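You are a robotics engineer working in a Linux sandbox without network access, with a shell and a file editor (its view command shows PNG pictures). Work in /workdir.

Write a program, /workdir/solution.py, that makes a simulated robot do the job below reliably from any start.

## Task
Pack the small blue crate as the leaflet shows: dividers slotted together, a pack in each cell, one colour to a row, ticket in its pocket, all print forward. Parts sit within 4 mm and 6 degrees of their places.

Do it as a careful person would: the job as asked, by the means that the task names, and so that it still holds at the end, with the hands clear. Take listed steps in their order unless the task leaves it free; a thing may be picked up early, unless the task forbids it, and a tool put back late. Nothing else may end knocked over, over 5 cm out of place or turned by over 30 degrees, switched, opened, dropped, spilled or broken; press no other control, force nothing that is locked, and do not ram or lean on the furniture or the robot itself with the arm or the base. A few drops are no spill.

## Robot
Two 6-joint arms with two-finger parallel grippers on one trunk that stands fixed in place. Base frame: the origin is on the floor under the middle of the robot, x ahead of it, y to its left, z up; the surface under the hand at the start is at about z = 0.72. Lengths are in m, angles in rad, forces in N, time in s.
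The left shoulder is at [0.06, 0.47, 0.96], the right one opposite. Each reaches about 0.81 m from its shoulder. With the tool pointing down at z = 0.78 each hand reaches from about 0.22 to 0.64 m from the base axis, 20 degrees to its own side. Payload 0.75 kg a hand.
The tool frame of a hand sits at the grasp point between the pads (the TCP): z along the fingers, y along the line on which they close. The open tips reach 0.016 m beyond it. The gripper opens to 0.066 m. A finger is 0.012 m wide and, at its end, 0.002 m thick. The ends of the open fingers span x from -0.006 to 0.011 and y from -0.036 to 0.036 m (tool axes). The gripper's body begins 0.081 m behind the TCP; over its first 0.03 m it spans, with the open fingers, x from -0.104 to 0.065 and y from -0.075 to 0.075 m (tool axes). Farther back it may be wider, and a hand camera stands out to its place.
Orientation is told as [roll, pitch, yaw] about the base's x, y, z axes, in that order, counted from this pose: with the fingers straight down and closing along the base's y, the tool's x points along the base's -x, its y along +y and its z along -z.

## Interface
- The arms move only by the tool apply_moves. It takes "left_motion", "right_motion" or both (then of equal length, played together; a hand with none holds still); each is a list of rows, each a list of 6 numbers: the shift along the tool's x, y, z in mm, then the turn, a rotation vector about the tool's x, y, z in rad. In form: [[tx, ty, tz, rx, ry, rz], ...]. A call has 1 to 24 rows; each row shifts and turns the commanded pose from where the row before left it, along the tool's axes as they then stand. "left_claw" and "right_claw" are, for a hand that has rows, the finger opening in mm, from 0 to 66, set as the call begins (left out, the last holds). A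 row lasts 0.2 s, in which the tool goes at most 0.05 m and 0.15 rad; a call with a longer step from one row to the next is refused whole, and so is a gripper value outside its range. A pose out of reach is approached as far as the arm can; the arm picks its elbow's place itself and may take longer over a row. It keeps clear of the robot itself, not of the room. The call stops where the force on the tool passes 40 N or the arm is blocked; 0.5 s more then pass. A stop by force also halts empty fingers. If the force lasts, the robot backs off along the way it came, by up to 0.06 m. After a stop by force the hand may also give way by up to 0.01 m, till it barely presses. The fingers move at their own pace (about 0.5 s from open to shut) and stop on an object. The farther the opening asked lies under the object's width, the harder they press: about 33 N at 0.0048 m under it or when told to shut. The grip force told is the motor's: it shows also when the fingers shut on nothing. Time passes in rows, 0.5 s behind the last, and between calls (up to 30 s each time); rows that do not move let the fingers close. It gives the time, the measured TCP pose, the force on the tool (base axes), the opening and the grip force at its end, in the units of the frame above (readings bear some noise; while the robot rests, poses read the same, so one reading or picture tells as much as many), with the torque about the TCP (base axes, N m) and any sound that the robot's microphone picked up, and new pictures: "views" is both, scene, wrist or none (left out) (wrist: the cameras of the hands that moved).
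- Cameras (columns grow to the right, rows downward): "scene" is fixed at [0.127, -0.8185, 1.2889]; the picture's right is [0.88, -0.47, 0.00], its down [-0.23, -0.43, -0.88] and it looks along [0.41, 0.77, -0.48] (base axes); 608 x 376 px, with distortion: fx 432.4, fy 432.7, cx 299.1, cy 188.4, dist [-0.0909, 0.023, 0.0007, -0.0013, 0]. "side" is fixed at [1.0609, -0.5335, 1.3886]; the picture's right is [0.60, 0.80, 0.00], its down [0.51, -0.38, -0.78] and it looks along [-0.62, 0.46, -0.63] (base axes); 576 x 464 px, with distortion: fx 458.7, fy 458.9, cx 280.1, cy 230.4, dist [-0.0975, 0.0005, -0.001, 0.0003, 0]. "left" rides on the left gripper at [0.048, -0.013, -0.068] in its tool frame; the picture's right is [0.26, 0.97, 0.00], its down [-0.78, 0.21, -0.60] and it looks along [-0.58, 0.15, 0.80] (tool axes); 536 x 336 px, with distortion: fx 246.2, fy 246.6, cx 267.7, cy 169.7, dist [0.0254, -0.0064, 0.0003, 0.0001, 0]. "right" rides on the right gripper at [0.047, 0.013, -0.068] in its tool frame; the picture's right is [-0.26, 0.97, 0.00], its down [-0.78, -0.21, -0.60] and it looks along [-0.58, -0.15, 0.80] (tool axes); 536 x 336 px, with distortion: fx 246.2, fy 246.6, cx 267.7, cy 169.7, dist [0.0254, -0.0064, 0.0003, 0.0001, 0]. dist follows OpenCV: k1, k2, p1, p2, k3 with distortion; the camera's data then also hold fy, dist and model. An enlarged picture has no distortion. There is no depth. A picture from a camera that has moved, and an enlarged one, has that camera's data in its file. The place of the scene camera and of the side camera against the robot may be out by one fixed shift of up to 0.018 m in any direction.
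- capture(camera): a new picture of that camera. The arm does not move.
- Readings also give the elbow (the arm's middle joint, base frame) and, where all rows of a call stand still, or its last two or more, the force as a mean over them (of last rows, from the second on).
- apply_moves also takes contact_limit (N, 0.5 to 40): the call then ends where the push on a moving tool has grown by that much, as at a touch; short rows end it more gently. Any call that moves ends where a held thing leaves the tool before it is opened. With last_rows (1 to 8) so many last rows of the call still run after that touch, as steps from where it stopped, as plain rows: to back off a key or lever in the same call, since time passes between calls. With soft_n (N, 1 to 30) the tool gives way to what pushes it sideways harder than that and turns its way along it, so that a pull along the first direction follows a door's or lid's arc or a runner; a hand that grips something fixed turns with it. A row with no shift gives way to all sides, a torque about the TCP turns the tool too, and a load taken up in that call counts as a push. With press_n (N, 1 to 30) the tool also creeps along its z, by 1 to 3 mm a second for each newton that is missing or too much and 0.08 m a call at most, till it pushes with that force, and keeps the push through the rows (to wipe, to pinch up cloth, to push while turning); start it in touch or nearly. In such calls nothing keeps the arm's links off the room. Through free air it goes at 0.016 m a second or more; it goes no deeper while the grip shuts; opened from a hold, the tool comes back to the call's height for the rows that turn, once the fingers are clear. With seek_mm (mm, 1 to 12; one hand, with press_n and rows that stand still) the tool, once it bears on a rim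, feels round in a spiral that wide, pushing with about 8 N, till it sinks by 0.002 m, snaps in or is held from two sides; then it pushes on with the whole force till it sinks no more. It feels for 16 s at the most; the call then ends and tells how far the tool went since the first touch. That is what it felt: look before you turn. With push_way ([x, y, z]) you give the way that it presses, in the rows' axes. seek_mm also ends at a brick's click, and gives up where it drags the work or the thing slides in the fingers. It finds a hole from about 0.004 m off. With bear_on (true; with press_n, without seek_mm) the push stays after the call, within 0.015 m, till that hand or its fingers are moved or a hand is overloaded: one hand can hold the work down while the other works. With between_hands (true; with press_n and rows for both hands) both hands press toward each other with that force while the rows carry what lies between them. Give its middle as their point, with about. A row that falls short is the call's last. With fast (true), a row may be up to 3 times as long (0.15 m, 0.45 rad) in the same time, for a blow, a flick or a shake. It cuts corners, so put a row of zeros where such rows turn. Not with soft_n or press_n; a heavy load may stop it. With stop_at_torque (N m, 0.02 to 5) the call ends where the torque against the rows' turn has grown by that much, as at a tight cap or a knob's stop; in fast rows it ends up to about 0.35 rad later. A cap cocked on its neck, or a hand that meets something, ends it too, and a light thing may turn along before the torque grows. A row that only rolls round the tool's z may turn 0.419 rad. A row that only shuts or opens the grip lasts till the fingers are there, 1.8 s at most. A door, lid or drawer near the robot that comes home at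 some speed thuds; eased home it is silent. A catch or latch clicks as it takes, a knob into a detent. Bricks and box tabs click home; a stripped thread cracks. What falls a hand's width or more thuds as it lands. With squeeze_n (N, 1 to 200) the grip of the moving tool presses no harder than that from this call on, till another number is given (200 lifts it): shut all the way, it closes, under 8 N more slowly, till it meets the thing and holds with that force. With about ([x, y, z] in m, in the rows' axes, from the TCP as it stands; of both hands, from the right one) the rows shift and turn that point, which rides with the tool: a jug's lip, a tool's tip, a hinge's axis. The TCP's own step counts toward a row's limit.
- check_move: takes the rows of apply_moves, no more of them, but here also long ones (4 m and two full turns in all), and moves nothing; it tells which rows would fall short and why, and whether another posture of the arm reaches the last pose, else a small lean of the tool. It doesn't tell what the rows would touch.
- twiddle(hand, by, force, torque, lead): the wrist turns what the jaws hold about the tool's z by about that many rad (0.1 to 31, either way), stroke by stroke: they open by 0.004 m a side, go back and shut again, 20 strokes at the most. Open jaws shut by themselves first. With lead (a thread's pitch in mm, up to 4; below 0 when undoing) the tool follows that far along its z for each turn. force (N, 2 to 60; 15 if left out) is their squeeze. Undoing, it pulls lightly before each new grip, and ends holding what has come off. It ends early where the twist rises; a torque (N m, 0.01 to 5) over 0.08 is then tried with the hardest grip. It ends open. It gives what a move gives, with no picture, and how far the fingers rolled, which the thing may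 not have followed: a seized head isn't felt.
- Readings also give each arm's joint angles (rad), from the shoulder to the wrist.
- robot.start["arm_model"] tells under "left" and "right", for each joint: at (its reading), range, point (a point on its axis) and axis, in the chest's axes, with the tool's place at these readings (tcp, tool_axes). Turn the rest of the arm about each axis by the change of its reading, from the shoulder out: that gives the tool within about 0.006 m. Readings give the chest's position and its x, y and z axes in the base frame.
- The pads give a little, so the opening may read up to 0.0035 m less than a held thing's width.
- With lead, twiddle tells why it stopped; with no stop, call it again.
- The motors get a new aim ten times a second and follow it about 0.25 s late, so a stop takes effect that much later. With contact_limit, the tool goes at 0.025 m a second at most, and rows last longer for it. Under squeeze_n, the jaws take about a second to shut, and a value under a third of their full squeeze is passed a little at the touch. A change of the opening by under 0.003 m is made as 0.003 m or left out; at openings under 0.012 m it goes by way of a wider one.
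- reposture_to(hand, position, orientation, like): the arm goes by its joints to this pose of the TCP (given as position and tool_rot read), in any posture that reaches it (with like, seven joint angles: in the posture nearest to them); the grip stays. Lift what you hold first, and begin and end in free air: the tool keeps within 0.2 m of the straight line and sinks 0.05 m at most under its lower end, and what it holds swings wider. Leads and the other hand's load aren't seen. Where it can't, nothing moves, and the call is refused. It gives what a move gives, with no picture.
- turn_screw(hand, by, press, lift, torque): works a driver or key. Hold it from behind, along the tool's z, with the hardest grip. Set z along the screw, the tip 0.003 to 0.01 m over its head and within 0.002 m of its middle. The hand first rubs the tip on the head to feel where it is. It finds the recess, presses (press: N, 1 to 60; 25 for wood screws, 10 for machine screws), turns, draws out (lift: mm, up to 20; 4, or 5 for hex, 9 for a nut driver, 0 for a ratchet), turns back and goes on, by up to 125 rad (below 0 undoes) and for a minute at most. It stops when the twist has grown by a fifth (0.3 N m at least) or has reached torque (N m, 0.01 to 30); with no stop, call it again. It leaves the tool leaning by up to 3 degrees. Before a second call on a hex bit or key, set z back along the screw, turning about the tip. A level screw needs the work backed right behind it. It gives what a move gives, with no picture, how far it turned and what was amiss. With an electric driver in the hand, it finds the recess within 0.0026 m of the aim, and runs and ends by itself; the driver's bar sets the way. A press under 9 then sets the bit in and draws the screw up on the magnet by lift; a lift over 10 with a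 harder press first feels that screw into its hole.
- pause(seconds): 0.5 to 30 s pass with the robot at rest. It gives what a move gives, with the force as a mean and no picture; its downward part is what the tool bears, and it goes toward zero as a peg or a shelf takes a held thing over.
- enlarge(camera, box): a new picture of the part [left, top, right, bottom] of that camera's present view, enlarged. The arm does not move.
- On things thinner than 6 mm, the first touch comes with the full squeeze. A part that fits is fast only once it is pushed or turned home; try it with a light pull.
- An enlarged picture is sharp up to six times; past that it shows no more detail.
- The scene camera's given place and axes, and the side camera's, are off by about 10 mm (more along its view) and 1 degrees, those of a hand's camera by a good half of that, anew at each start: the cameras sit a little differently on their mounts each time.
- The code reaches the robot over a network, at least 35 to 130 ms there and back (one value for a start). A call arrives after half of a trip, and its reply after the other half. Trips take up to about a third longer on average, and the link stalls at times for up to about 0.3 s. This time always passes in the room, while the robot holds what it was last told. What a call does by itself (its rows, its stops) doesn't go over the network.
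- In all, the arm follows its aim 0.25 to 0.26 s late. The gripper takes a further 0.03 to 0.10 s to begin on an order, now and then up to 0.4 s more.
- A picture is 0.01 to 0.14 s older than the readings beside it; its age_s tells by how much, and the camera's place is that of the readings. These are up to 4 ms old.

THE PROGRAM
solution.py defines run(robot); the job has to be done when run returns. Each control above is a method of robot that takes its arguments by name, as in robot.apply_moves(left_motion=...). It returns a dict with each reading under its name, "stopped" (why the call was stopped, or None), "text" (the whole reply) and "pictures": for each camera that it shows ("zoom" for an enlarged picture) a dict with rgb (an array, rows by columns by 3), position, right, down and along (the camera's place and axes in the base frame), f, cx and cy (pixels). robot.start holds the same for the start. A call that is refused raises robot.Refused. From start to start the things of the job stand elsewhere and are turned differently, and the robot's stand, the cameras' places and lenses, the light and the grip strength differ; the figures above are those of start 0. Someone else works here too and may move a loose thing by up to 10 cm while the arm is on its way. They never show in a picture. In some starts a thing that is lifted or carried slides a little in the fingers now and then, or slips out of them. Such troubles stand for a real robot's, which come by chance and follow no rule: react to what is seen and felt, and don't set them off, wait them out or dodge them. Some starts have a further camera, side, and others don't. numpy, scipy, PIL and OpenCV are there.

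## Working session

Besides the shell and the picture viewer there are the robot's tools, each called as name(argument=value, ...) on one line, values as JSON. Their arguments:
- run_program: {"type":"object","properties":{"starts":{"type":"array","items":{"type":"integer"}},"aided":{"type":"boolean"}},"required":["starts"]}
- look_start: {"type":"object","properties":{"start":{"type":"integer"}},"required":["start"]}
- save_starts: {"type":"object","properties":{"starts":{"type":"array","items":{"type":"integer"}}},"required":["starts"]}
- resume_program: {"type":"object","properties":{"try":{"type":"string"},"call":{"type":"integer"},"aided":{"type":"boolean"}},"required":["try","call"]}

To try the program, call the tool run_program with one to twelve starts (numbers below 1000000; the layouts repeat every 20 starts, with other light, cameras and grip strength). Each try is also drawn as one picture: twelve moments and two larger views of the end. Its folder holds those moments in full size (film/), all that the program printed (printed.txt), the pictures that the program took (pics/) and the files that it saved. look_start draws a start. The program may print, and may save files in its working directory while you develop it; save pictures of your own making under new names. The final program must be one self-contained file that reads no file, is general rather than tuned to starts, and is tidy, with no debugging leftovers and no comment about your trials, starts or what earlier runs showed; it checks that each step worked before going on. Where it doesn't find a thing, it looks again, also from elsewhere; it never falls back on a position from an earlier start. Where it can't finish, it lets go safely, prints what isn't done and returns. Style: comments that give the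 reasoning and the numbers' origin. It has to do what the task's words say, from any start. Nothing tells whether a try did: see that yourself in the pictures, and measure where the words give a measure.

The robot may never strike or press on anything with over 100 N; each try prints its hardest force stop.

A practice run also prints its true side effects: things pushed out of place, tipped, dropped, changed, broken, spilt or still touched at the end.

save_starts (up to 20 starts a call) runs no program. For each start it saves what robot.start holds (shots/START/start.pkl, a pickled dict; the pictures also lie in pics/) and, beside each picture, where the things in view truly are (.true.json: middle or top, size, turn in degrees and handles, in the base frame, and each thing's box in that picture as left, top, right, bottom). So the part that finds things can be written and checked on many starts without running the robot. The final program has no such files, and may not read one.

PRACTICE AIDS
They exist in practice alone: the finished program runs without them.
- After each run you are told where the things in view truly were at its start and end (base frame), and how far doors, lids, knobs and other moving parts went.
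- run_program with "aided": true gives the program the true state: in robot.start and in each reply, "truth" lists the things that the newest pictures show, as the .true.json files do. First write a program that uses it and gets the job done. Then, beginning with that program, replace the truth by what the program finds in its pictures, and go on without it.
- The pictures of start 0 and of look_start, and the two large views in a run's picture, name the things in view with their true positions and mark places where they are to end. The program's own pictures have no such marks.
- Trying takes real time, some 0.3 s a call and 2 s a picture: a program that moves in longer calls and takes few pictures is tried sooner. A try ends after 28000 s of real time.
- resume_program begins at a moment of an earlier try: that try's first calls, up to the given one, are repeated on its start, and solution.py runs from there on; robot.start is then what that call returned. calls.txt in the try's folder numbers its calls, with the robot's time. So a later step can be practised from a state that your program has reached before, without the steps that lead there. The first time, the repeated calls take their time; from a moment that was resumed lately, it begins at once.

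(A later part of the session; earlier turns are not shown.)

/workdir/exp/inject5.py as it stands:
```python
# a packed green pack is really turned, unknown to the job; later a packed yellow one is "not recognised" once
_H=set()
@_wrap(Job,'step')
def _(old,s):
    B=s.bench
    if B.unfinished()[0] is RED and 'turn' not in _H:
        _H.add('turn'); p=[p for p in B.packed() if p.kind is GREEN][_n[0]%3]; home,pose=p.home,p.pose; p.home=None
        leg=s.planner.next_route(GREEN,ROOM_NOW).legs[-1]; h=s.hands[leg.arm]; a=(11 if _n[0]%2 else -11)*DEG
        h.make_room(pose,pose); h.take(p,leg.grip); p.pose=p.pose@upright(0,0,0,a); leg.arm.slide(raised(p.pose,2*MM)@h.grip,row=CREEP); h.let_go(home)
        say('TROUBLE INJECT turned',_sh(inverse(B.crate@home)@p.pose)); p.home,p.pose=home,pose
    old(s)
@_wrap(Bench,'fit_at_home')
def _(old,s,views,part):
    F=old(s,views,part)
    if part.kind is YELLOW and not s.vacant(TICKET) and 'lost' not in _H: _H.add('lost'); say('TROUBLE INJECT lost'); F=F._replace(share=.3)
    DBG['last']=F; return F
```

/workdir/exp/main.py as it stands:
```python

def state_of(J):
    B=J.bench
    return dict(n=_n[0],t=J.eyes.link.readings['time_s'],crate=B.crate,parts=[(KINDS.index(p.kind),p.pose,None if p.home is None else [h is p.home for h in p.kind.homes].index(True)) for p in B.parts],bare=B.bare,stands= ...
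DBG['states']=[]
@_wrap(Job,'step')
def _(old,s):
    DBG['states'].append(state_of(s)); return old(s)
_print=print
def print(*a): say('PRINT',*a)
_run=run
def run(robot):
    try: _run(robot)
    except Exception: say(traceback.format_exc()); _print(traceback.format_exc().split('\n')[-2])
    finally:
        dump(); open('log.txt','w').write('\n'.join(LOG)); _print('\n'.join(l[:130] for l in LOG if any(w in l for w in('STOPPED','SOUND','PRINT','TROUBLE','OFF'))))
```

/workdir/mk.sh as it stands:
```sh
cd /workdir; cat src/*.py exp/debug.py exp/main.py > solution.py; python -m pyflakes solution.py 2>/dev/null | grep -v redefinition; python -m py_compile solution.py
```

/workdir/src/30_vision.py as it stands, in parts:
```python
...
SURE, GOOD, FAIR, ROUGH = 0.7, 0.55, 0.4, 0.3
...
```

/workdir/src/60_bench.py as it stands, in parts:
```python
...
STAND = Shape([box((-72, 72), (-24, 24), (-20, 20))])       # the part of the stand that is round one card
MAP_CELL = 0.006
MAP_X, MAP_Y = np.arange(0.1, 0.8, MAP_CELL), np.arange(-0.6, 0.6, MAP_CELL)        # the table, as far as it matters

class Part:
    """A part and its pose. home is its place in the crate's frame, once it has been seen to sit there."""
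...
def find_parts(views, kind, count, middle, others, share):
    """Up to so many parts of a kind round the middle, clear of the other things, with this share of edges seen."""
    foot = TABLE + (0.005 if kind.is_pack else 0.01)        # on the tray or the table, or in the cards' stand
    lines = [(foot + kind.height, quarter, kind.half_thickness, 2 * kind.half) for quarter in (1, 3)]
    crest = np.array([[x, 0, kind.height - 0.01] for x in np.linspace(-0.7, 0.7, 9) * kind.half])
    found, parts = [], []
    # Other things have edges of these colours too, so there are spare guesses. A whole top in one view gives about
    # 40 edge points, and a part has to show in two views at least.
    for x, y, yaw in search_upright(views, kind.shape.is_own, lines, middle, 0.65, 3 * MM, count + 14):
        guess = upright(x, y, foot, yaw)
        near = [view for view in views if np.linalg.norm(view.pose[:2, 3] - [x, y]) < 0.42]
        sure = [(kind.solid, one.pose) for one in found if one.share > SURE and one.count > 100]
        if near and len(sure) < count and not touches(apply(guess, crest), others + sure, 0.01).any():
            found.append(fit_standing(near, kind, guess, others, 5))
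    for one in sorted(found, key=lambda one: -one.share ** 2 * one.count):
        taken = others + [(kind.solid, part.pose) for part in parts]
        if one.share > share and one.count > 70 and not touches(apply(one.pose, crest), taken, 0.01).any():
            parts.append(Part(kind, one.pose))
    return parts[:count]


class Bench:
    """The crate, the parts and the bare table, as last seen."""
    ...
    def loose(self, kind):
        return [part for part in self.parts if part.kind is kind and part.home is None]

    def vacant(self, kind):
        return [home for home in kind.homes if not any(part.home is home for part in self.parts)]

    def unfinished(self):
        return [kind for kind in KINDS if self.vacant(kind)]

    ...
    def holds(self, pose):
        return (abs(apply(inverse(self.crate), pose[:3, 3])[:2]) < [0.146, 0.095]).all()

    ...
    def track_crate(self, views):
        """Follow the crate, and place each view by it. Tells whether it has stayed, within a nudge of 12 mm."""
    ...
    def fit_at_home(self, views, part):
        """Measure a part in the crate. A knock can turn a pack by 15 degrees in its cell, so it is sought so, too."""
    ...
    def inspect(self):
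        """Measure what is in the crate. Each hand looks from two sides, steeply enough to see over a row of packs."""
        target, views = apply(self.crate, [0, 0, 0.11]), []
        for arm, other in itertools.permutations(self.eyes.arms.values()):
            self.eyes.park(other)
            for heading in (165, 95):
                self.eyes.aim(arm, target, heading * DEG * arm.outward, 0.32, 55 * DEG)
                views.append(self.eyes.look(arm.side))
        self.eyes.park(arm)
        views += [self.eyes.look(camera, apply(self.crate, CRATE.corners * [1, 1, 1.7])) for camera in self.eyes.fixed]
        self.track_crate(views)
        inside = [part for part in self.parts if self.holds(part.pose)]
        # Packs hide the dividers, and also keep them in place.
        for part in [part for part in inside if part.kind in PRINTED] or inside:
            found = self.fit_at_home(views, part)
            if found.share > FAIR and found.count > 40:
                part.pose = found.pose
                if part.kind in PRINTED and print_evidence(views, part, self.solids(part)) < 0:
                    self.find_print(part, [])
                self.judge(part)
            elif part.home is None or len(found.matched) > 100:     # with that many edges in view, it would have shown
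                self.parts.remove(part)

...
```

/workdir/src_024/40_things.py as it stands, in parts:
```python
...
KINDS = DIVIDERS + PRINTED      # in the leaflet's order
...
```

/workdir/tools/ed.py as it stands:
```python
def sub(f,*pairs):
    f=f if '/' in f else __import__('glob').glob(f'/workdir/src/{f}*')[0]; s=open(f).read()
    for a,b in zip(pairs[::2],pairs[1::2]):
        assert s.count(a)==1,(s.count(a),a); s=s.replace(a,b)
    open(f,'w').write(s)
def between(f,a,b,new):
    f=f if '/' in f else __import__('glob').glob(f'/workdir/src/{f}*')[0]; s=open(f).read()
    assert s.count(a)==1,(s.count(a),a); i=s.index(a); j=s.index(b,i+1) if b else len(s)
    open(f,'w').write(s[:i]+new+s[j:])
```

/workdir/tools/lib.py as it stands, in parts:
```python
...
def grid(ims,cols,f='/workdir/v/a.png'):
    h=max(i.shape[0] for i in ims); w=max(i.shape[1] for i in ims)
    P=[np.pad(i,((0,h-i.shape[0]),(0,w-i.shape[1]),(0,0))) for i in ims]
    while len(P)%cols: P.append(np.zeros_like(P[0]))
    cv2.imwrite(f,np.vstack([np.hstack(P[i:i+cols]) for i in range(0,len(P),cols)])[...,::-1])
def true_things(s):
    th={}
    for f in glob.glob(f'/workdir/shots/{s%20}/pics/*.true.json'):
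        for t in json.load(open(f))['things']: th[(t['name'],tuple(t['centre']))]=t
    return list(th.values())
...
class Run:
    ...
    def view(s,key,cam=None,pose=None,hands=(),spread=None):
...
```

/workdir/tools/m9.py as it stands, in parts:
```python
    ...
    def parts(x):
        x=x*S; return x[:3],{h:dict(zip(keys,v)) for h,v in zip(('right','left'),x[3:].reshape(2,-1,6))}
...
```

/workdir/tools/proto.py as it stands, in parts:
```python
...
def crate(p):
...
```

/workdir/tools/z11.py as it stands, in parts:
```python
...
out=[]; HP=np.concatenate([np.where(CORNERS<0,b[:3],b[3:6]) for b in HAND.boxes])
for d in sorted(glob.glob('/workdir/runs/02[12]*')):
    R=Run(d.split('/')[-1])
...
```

```bash
cd /workdir/tools; cat > z12.py <<'E'
from lib import *
best=collections.defaultdict(list)
for d in sorted(glob.glob('/workdir/runs/'+sys.argv[1]+'*')):
    R=Run(d.split('/')[-1]); seen=set()
    for f in R.fits:
        if tuple(f['reaches'])==(7.5,4,2) and sum(v[1] in('left','right') for v in f['views'])==4 and f['n'] not in seen:
            seen.add(f['n']); S=[s for s in R.D['states'] if s['n']==f['n']]
            if not S: continue
            S=S[0]; B=Bench(None); B.crate=S['crate']
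            for k,p,h in S['parts']:
                P=Part(KINDS[k],p); P.home=None if h is None else KINDS[k].homes[h]; B.parts.append(P)
            K=B.unfinished()[0]
            if any(B.holds(p.pose) for p in B.loose(K)): continue
            views=[R.view(*v) for v in f['views']]
            for vs in (views,views[:4]):
              for h in B.vacant(K):
                F=B.fit_at_home(vs,Part(K,B.crate@h)); best[K.name].append((round(float(F.share),2),int(F.count),len(vs),d[-6:]))
for k,v in best.items(): print(k,len(v),sorted(v)[-3:])
E
(timeout 550 python z12.py 021 > /tmp/a.txt 2>&1 & timeout 550 python z12.py 022 > /tmp/b.txt 2>&1; wait); cat /tmp/a.txt /tmp/b.txt
```

```text
short divider 48 [(0.3, 11, 4, 'art208'), (0.3, 11, 6, 'art208'), (0.39, 27, 6, 'art202')]
green pack 72 [(0.05, 3, 6, 'art211'), (0.05, 4, 4, 'art210'), (0.06, 5, 6, 'art200')]
yellow pack 72 [(0.4, 51, 6, 'art200'), (0.55, 34, 4, 'art211'), (0.57, 36, 6, 'art211')]
red pack 72 [(0.07, 5, 6, 'art201'), (0.1, 8, 6, 'art206'), (0.11, 8, 4, 'art206')]
ticket 24 [(0.23, 6, 6, 'art211'), (0.24, 11, 6, 'art202'), (0.26, 16, 4, 'art223')]
short divider 48 [(0.23, 8, 6, '123456'), (0.24, 21, 4, '731205'), (0.34, 11, 4, 'art232')]
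green pack 72 [(0.07, 5, 4, 'art217'), (0.07, 5, 6, 'art217'), (1.0, 1, 6, '999998')]
yellow pack 72 [(0.53, 36, 4, 'art217'), (0.56, 31, 6, 'art217'), (0.62, 34, 4, 'art217')]
red pack 72 [(0.07, 6, 6, 'art214'), (0.11, 4, 4, '999998'), (0.11, 4, 6, '999998')]
ticket 24 [(0.14, 13, 6, 'art213'), (0.2, 7, 6, '500003'), (0.23, 19, 6, 'art218')]
```

```bash
cd /workdir/tools; python - <<'E'
from ed import *
sub('60','''MAP_CELL = 0.006
''','''PART_POINTS = 70        # a part's whole top gives about 40 edge points in a view, and it has to show in two
MAP_CELL = 0.006
''','''    # Other things have edges of these colours too, so there are spare guesses. A whole top in one view gives about
    # 40 edge points, and a part has to show in two views at least.
''','''    # Other things have edges of these colours too, so there are spare guesses.
''','''        if one.share > share and one.count > 70 and''','''        if one.share > share and one.count > PART_POINTS and''',
'''        self.track_crate(views)
        inside =''','''        self.track_crate(views)
        # A part that was lost from sight may stand in a vacant place, so one is supposed there until that is measured.
        self.parts += [Part(kind, self.crate @ home) for kind in self.unfinished()[:1] if not self.loose(kind)
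                       for home in self.vacant(kind)]
        inside =''','''found.share > FAIR and found.count > 40:''','''found.share > FAIR and found.count > PART_POINTS:''')
E
sed -n '/def fit_at_home/,/def survey/p' ../src/60_bench.py
```

```text
    def fit_at_home(self, views, part):
        """Measure a part in the crate. A knock can turn a pack by 15 degrees in its cell, so it is sought so, too."""
        home, found = facing_like(self.crate @ self.nearest_home(part), part.pose), []
        for turn in (0, -10, 10) if part.kind.is_pack else (0,):
            found.append(fit_standing(views, part.kind, home @ upright(0, 0, 0, turn * DEG), self.solids(part), 3))
            if found[-1].share > SURE:
                break
        # An unturned part is the likeliest, so another fit has to be clearly better.
        return max(found, key=lambda one: one.count * (1.1 if one is found[0] else 1))

    def inspect(self):
        """Measure what is in the crate. Each hand looks from two sides, steeply enough to see over a row of packs."""
        target, views = apply(self.crate, [0, 0, 0.11]), []
        for arm, other in itertools.permutations(self.eyes.arms.values()):
            self.eyes.park(other)
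            for heading in (165, 95):
                self.eyes.aim(arm, target, heading * DEG * arm.outward, 0.32, 55 * DEG)
                views.append(self.eyes.look(arm.side))
        self.eyes.park(arm)
        views += [self.eyes.look(camera, apply(self.crate, CRATE.corners * [1, 1, 1.7])) for camera in self.eyes.fixed]
        self.track_crate(views)
        # A part that was lost from sight may stand in a vacant place, so one is supposed there until that is measured.
        self.parts += [Part(kind, self.crate @ home) for kind in self.unfinished()[:1] if not self.loose(kind)
                       for home in self.vacant(kind)]
        inside = [part for part in self.parts if self.holds(part.pose)]
        # Packs hide the dividers, and also keep them in place.
        for part in [part for part in inside if part.kind in PRINTED] or inside:
            found = self.fit_at_home(views, part)
            if found.share > FAIR and found.count > PART_POINTS:
                part.pose = found.pose
                if part.kind in PRINTED and print_evidence(views, part, self.solids(part)) < 0:
                    self.find_print(part, [])
                self.judge(part)
            elif part.home is None or len(found.matched) > 100:     # with that many edges in view, it would have shown
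                self.parts.remove(part)

    def survey(self):
```

```bash
cd /workdir; python mkfinal.py; sh mk.sh; cat exp/inject5.py >> solution.py; python -m py_compile solution.py
```

```text
unused ['run', '_']
undefined set()
unused local is_paper_edge {'free'}
long [] 1887
['# The hands are sent straight down at the start; what is read beyond that is sag.', 'stretched = self.levers([0, 0.6, 0.8, 0, 1.7, 0])       # reach runs out in about this posture', 'good &= np.linalg.norm(right - left, axis=2)[:, 4:-4] < 0.9 * here + 4       # it runs the way it should', '# A fit easily settles one window (14 mm) off, so guesses are tried that far apart.', '"""Only its short ends tell where a sheet is along its length, so other places are tried until they match too.', "# A third is kept for the measurement's own error; less with each try, and none once a later step has begun.", '"""Open the fingers. Jammed in a divider\'s slot they would take it along, so then they rise and try again."""', '"""After any trouble: let go of what is held, and rise clear of everything. Putting back is tried only once."""', '# Still held and its home still in reach: try once more from the top, watched from another side.']
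```

run_program(starts=[215])

```text
start 215: the program ran to its end; ended at 1631 s after 1007 calls; force stops 0; side effects: none; picture: runs/026_start215/film.png
truly, at the start (base frame, m): small crate middle [0.446, -0.06, 0.764], turned 177.0 degrees; long divider middle [0.419, -0.28, 0.765], turned 6.0 degrees; short divider middle [0.427, -0.36, 0.765], turned 6.0 degrees; long divider middle [0.423, -0.32, 0.765], turned 6.0 degrees; short divider middle [0.431, -0.4, 0.765], turned 6.0 degrees; order ticket middle [0.435, -0.44, 0.766], turned 6.0 degrees; garlic pack middle [0.394, 0.276, 0.794], turned -85.0 degrees; garlic pack middle [0.484, 0.179, 0.794], turned -83.0 degrees; garlic pack middle [0.304, 0.373, 0.794], turned -86.0 degrees; salted pack middle [0.459, 0.391, 0.794], turned -80.0 degrees; salted pack middle [0.329, 0.161, 0.794], turned -82.0 degrees; salted pack middle [0.382, 0.382, 0.794], turned -83.0 degrees; chilli pack middle [0.317, 0.267, 0.794], turned -80.0 degrees; chilli pack middle [0.406, 0.17, 0.794], turned -86.0 degrees; chilli pack middle [0.471, 0.285, 0.794], turned -82.0 degrees; flavour tray middle [0.394, 0.276, 0.727], turned -83.0 degrees
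truly, at the end (base frame, m): small crate middle [0.445, -0.06, 0.764], turned 177.0 degrees; long divider middle [0.444, -0.09, 0.761], turned 177.0 degrees; short divider middle [0.492, -0.066, 0.761], turned -93.0 degrees; long divider middle [0.446, -0.039, 0.761], turned 177.0 degrees; short divider middle [0.4, -0.062, 0.761], turned -93.0 degrees; order ticket middle [0.449, 0.021, 0.796], turned 178.0 degrees; garlic pack middle [0.533, -0.121, 0.794], turned 178.0 degrees; garlic pack middle [0.442, -0.117, 0.794], turned 178.0 degrees; garlic pack middle [0.35, -0.111, 0.794], turned 178.0 degrees; salted pack middle [0.352, -0.061, 0.794], turned 177.0 degrees; salted pack middle [0.537, -0.069, 0.794], turned 178.0 degrees; salted pack middle [0.445, -0.066, 0.794], turned 177.0 degrees; chilli pack middle [0.539, -0.018, 0.794], turned 178.0 degrees; chilli pack middle [0.355, -0.008, 0.794], turned 177.0 degrees; chilli pack middle [0.449, -0.013, 0.794], turned 178.0 degrees; divider stand middle [0.427, -0.361, 0.734], turned -84.0 degrees
truly, parts that move: bench scale tare button slides from 0 (shut) to 2 (open) mm: -0 at the start, -0 to -0 on the way, -0 at the end
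[709] TROUBLE INJECT turned -1.5 -1.0 0.2 -0.1 0.0 11.5
[796]    judged red pack OFF -3.1 0.2 0.1 0.1 -0.1 -0.2 0.85 0.58/216
[878]    judged green pack OFF -1.3 0.2 0.7 0.0 -0.0 11.6 0.80 0.73/506
[995] TROUBLE INJECT lost
[995] TROUBLE parts gone 1
[995] TROUBLE no yellow pack is left standing
[995] PRINT Setback: no yellow pack is left standing.
[1007] PRINT The crate is packed.
```

```bash
cd /workdir; python mkfinal.py | head -4; rm -rf src_026; cp -r src src_026; cd tools; python - <<'E'
from lib import *
print({t['name'] for s in range(20) for t in true_things(s)})
print([t for t in true_things(0) if 'leaf' in t['name']])
E
```

```text
unused ['run', '_']
undefined set()
unused local is_paper_edge {'free'}
long [] 1887
{'salted pack', 'small crate', 'flavour tray', 'garlic pack', 'order ticket', 'short divider', 'chilli pack', 'long divider'}
[]
```

View /workdir/start0/pics/000_scene.png

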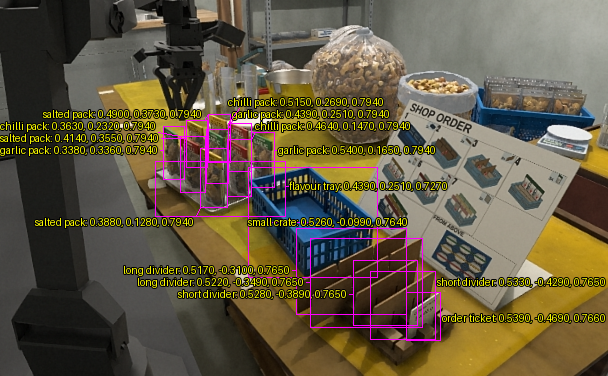

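```bash
cd /workdir/tools; cat > z13.py <<'E'
from lib import *
ims=[]; done=set()
ref=cv2.imread('/workdir/shots/0/pics/000_scene.png'); quad=np.float32([[408,100],[581,152],[497,308],[369,208]]); dst=np.float32([[0,0],[360,0],[360,250],[0,250]])
T=cv2.warpPerspective(ref,cv2.getPerspectiveTransform(quad,dst),(360,250),flags=cv2.INTER_CUBIC); sift=cv2.SIFT_create(contrastThreshold=.02); k0,d0=sift.detectAndCompute(T,None)
for d in sorted(glob.glob('/workdir/runs/02[12]*')):
    s=int(d.split('start')[1])%20
    if s in done: continue
    done.add(s); best=(0,None)
    for f in sorted(glob.glob(d+'/pics/0[0-6]*_[rl]*.png'))[:34]+[d+'/pics/000_scene.png']:
        im=cv2.resize(cv2.imread(f),None,fx=1.5,fy=1.5,interpolation=cv2.INTER_CUBIC); k,de=sift.detectAndCompute(im,None)
        m=[a for a,b in cv2.BFMatcher().knnMatch(d0,de,2) if a.distance<.8*b.distance]
        if len(m)<10: continue
        H,inl=cv2.findHomography(np.float32([k[a.trainIdx].pt for a in m]),np.float32([k0[a.queryIdx].pt for a in m]),cv2.RANSAC,4)
        if H is None: continue
        W=cv2.warpPerspective(im,H,(360,250),flags=cv2.INTER_CUBIC); sc=np.corrcoef(cv2.blur(W,(5,5)).ravel(),cv2.blur(T,(5,5)).ravel())[0,1]
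        if sc>best[0]: best=(sc,W)
    W=best[1][...,::-1].copy(); cv2.putText(W,str(s),(320,20),0,.7,(255,0,0),2); ims.append((s,W))
grid([w for s,w in sorted(ims,key=lambda x:x[0])],5,'/workdir/v/leaflets.png')
E
timeout 570 python z13.py; ls -la ../v/leaflets.png
```

```text
-rw-r--r-- 1 agent agent 2672418 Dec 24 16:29 ../v/leaflets.png
```

View /workdir/v/leaflets.png

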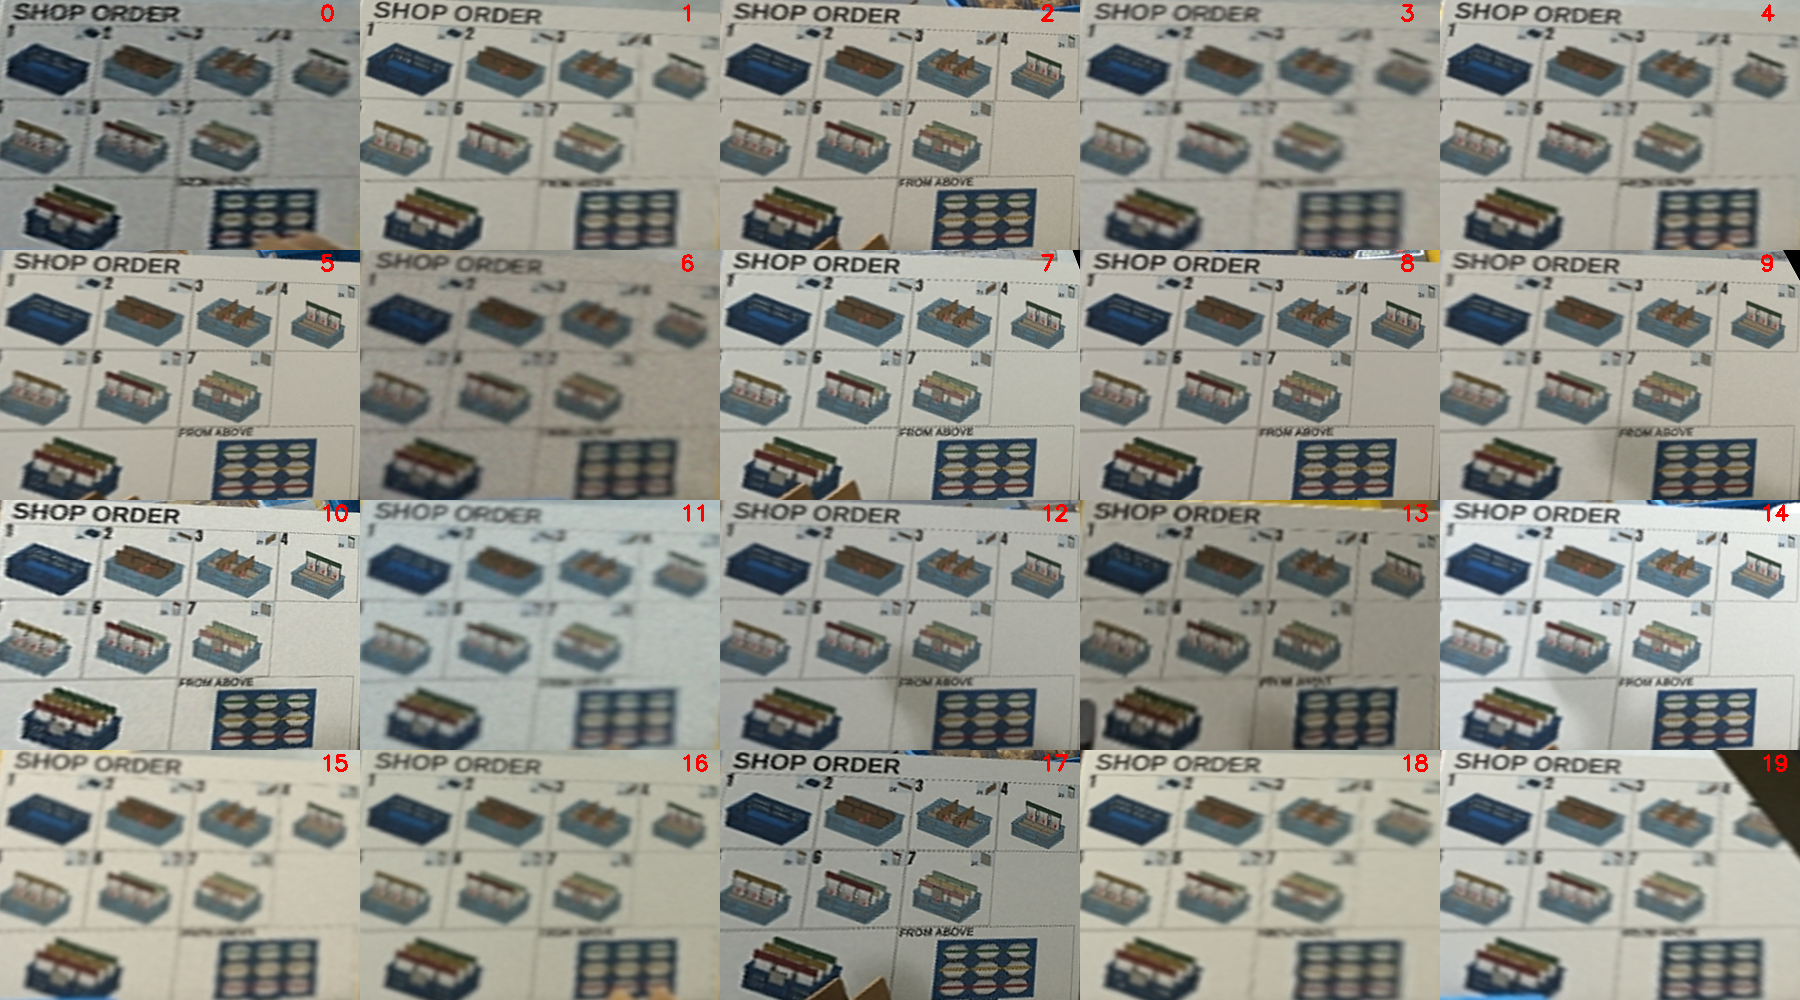

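```bash
cd /workdir; grep -c -E "DBG|pickle|INJECT|open\(" solution.py; tail -8 solution.py; md5sum solution.py
```

```text
0


def run(robot):
    job = Job(robot)
    try:
        job.pack()
    finally:
        job.stand_down()
a54b0241d2925dbe86fc2fd8e0550063  solution.py
```

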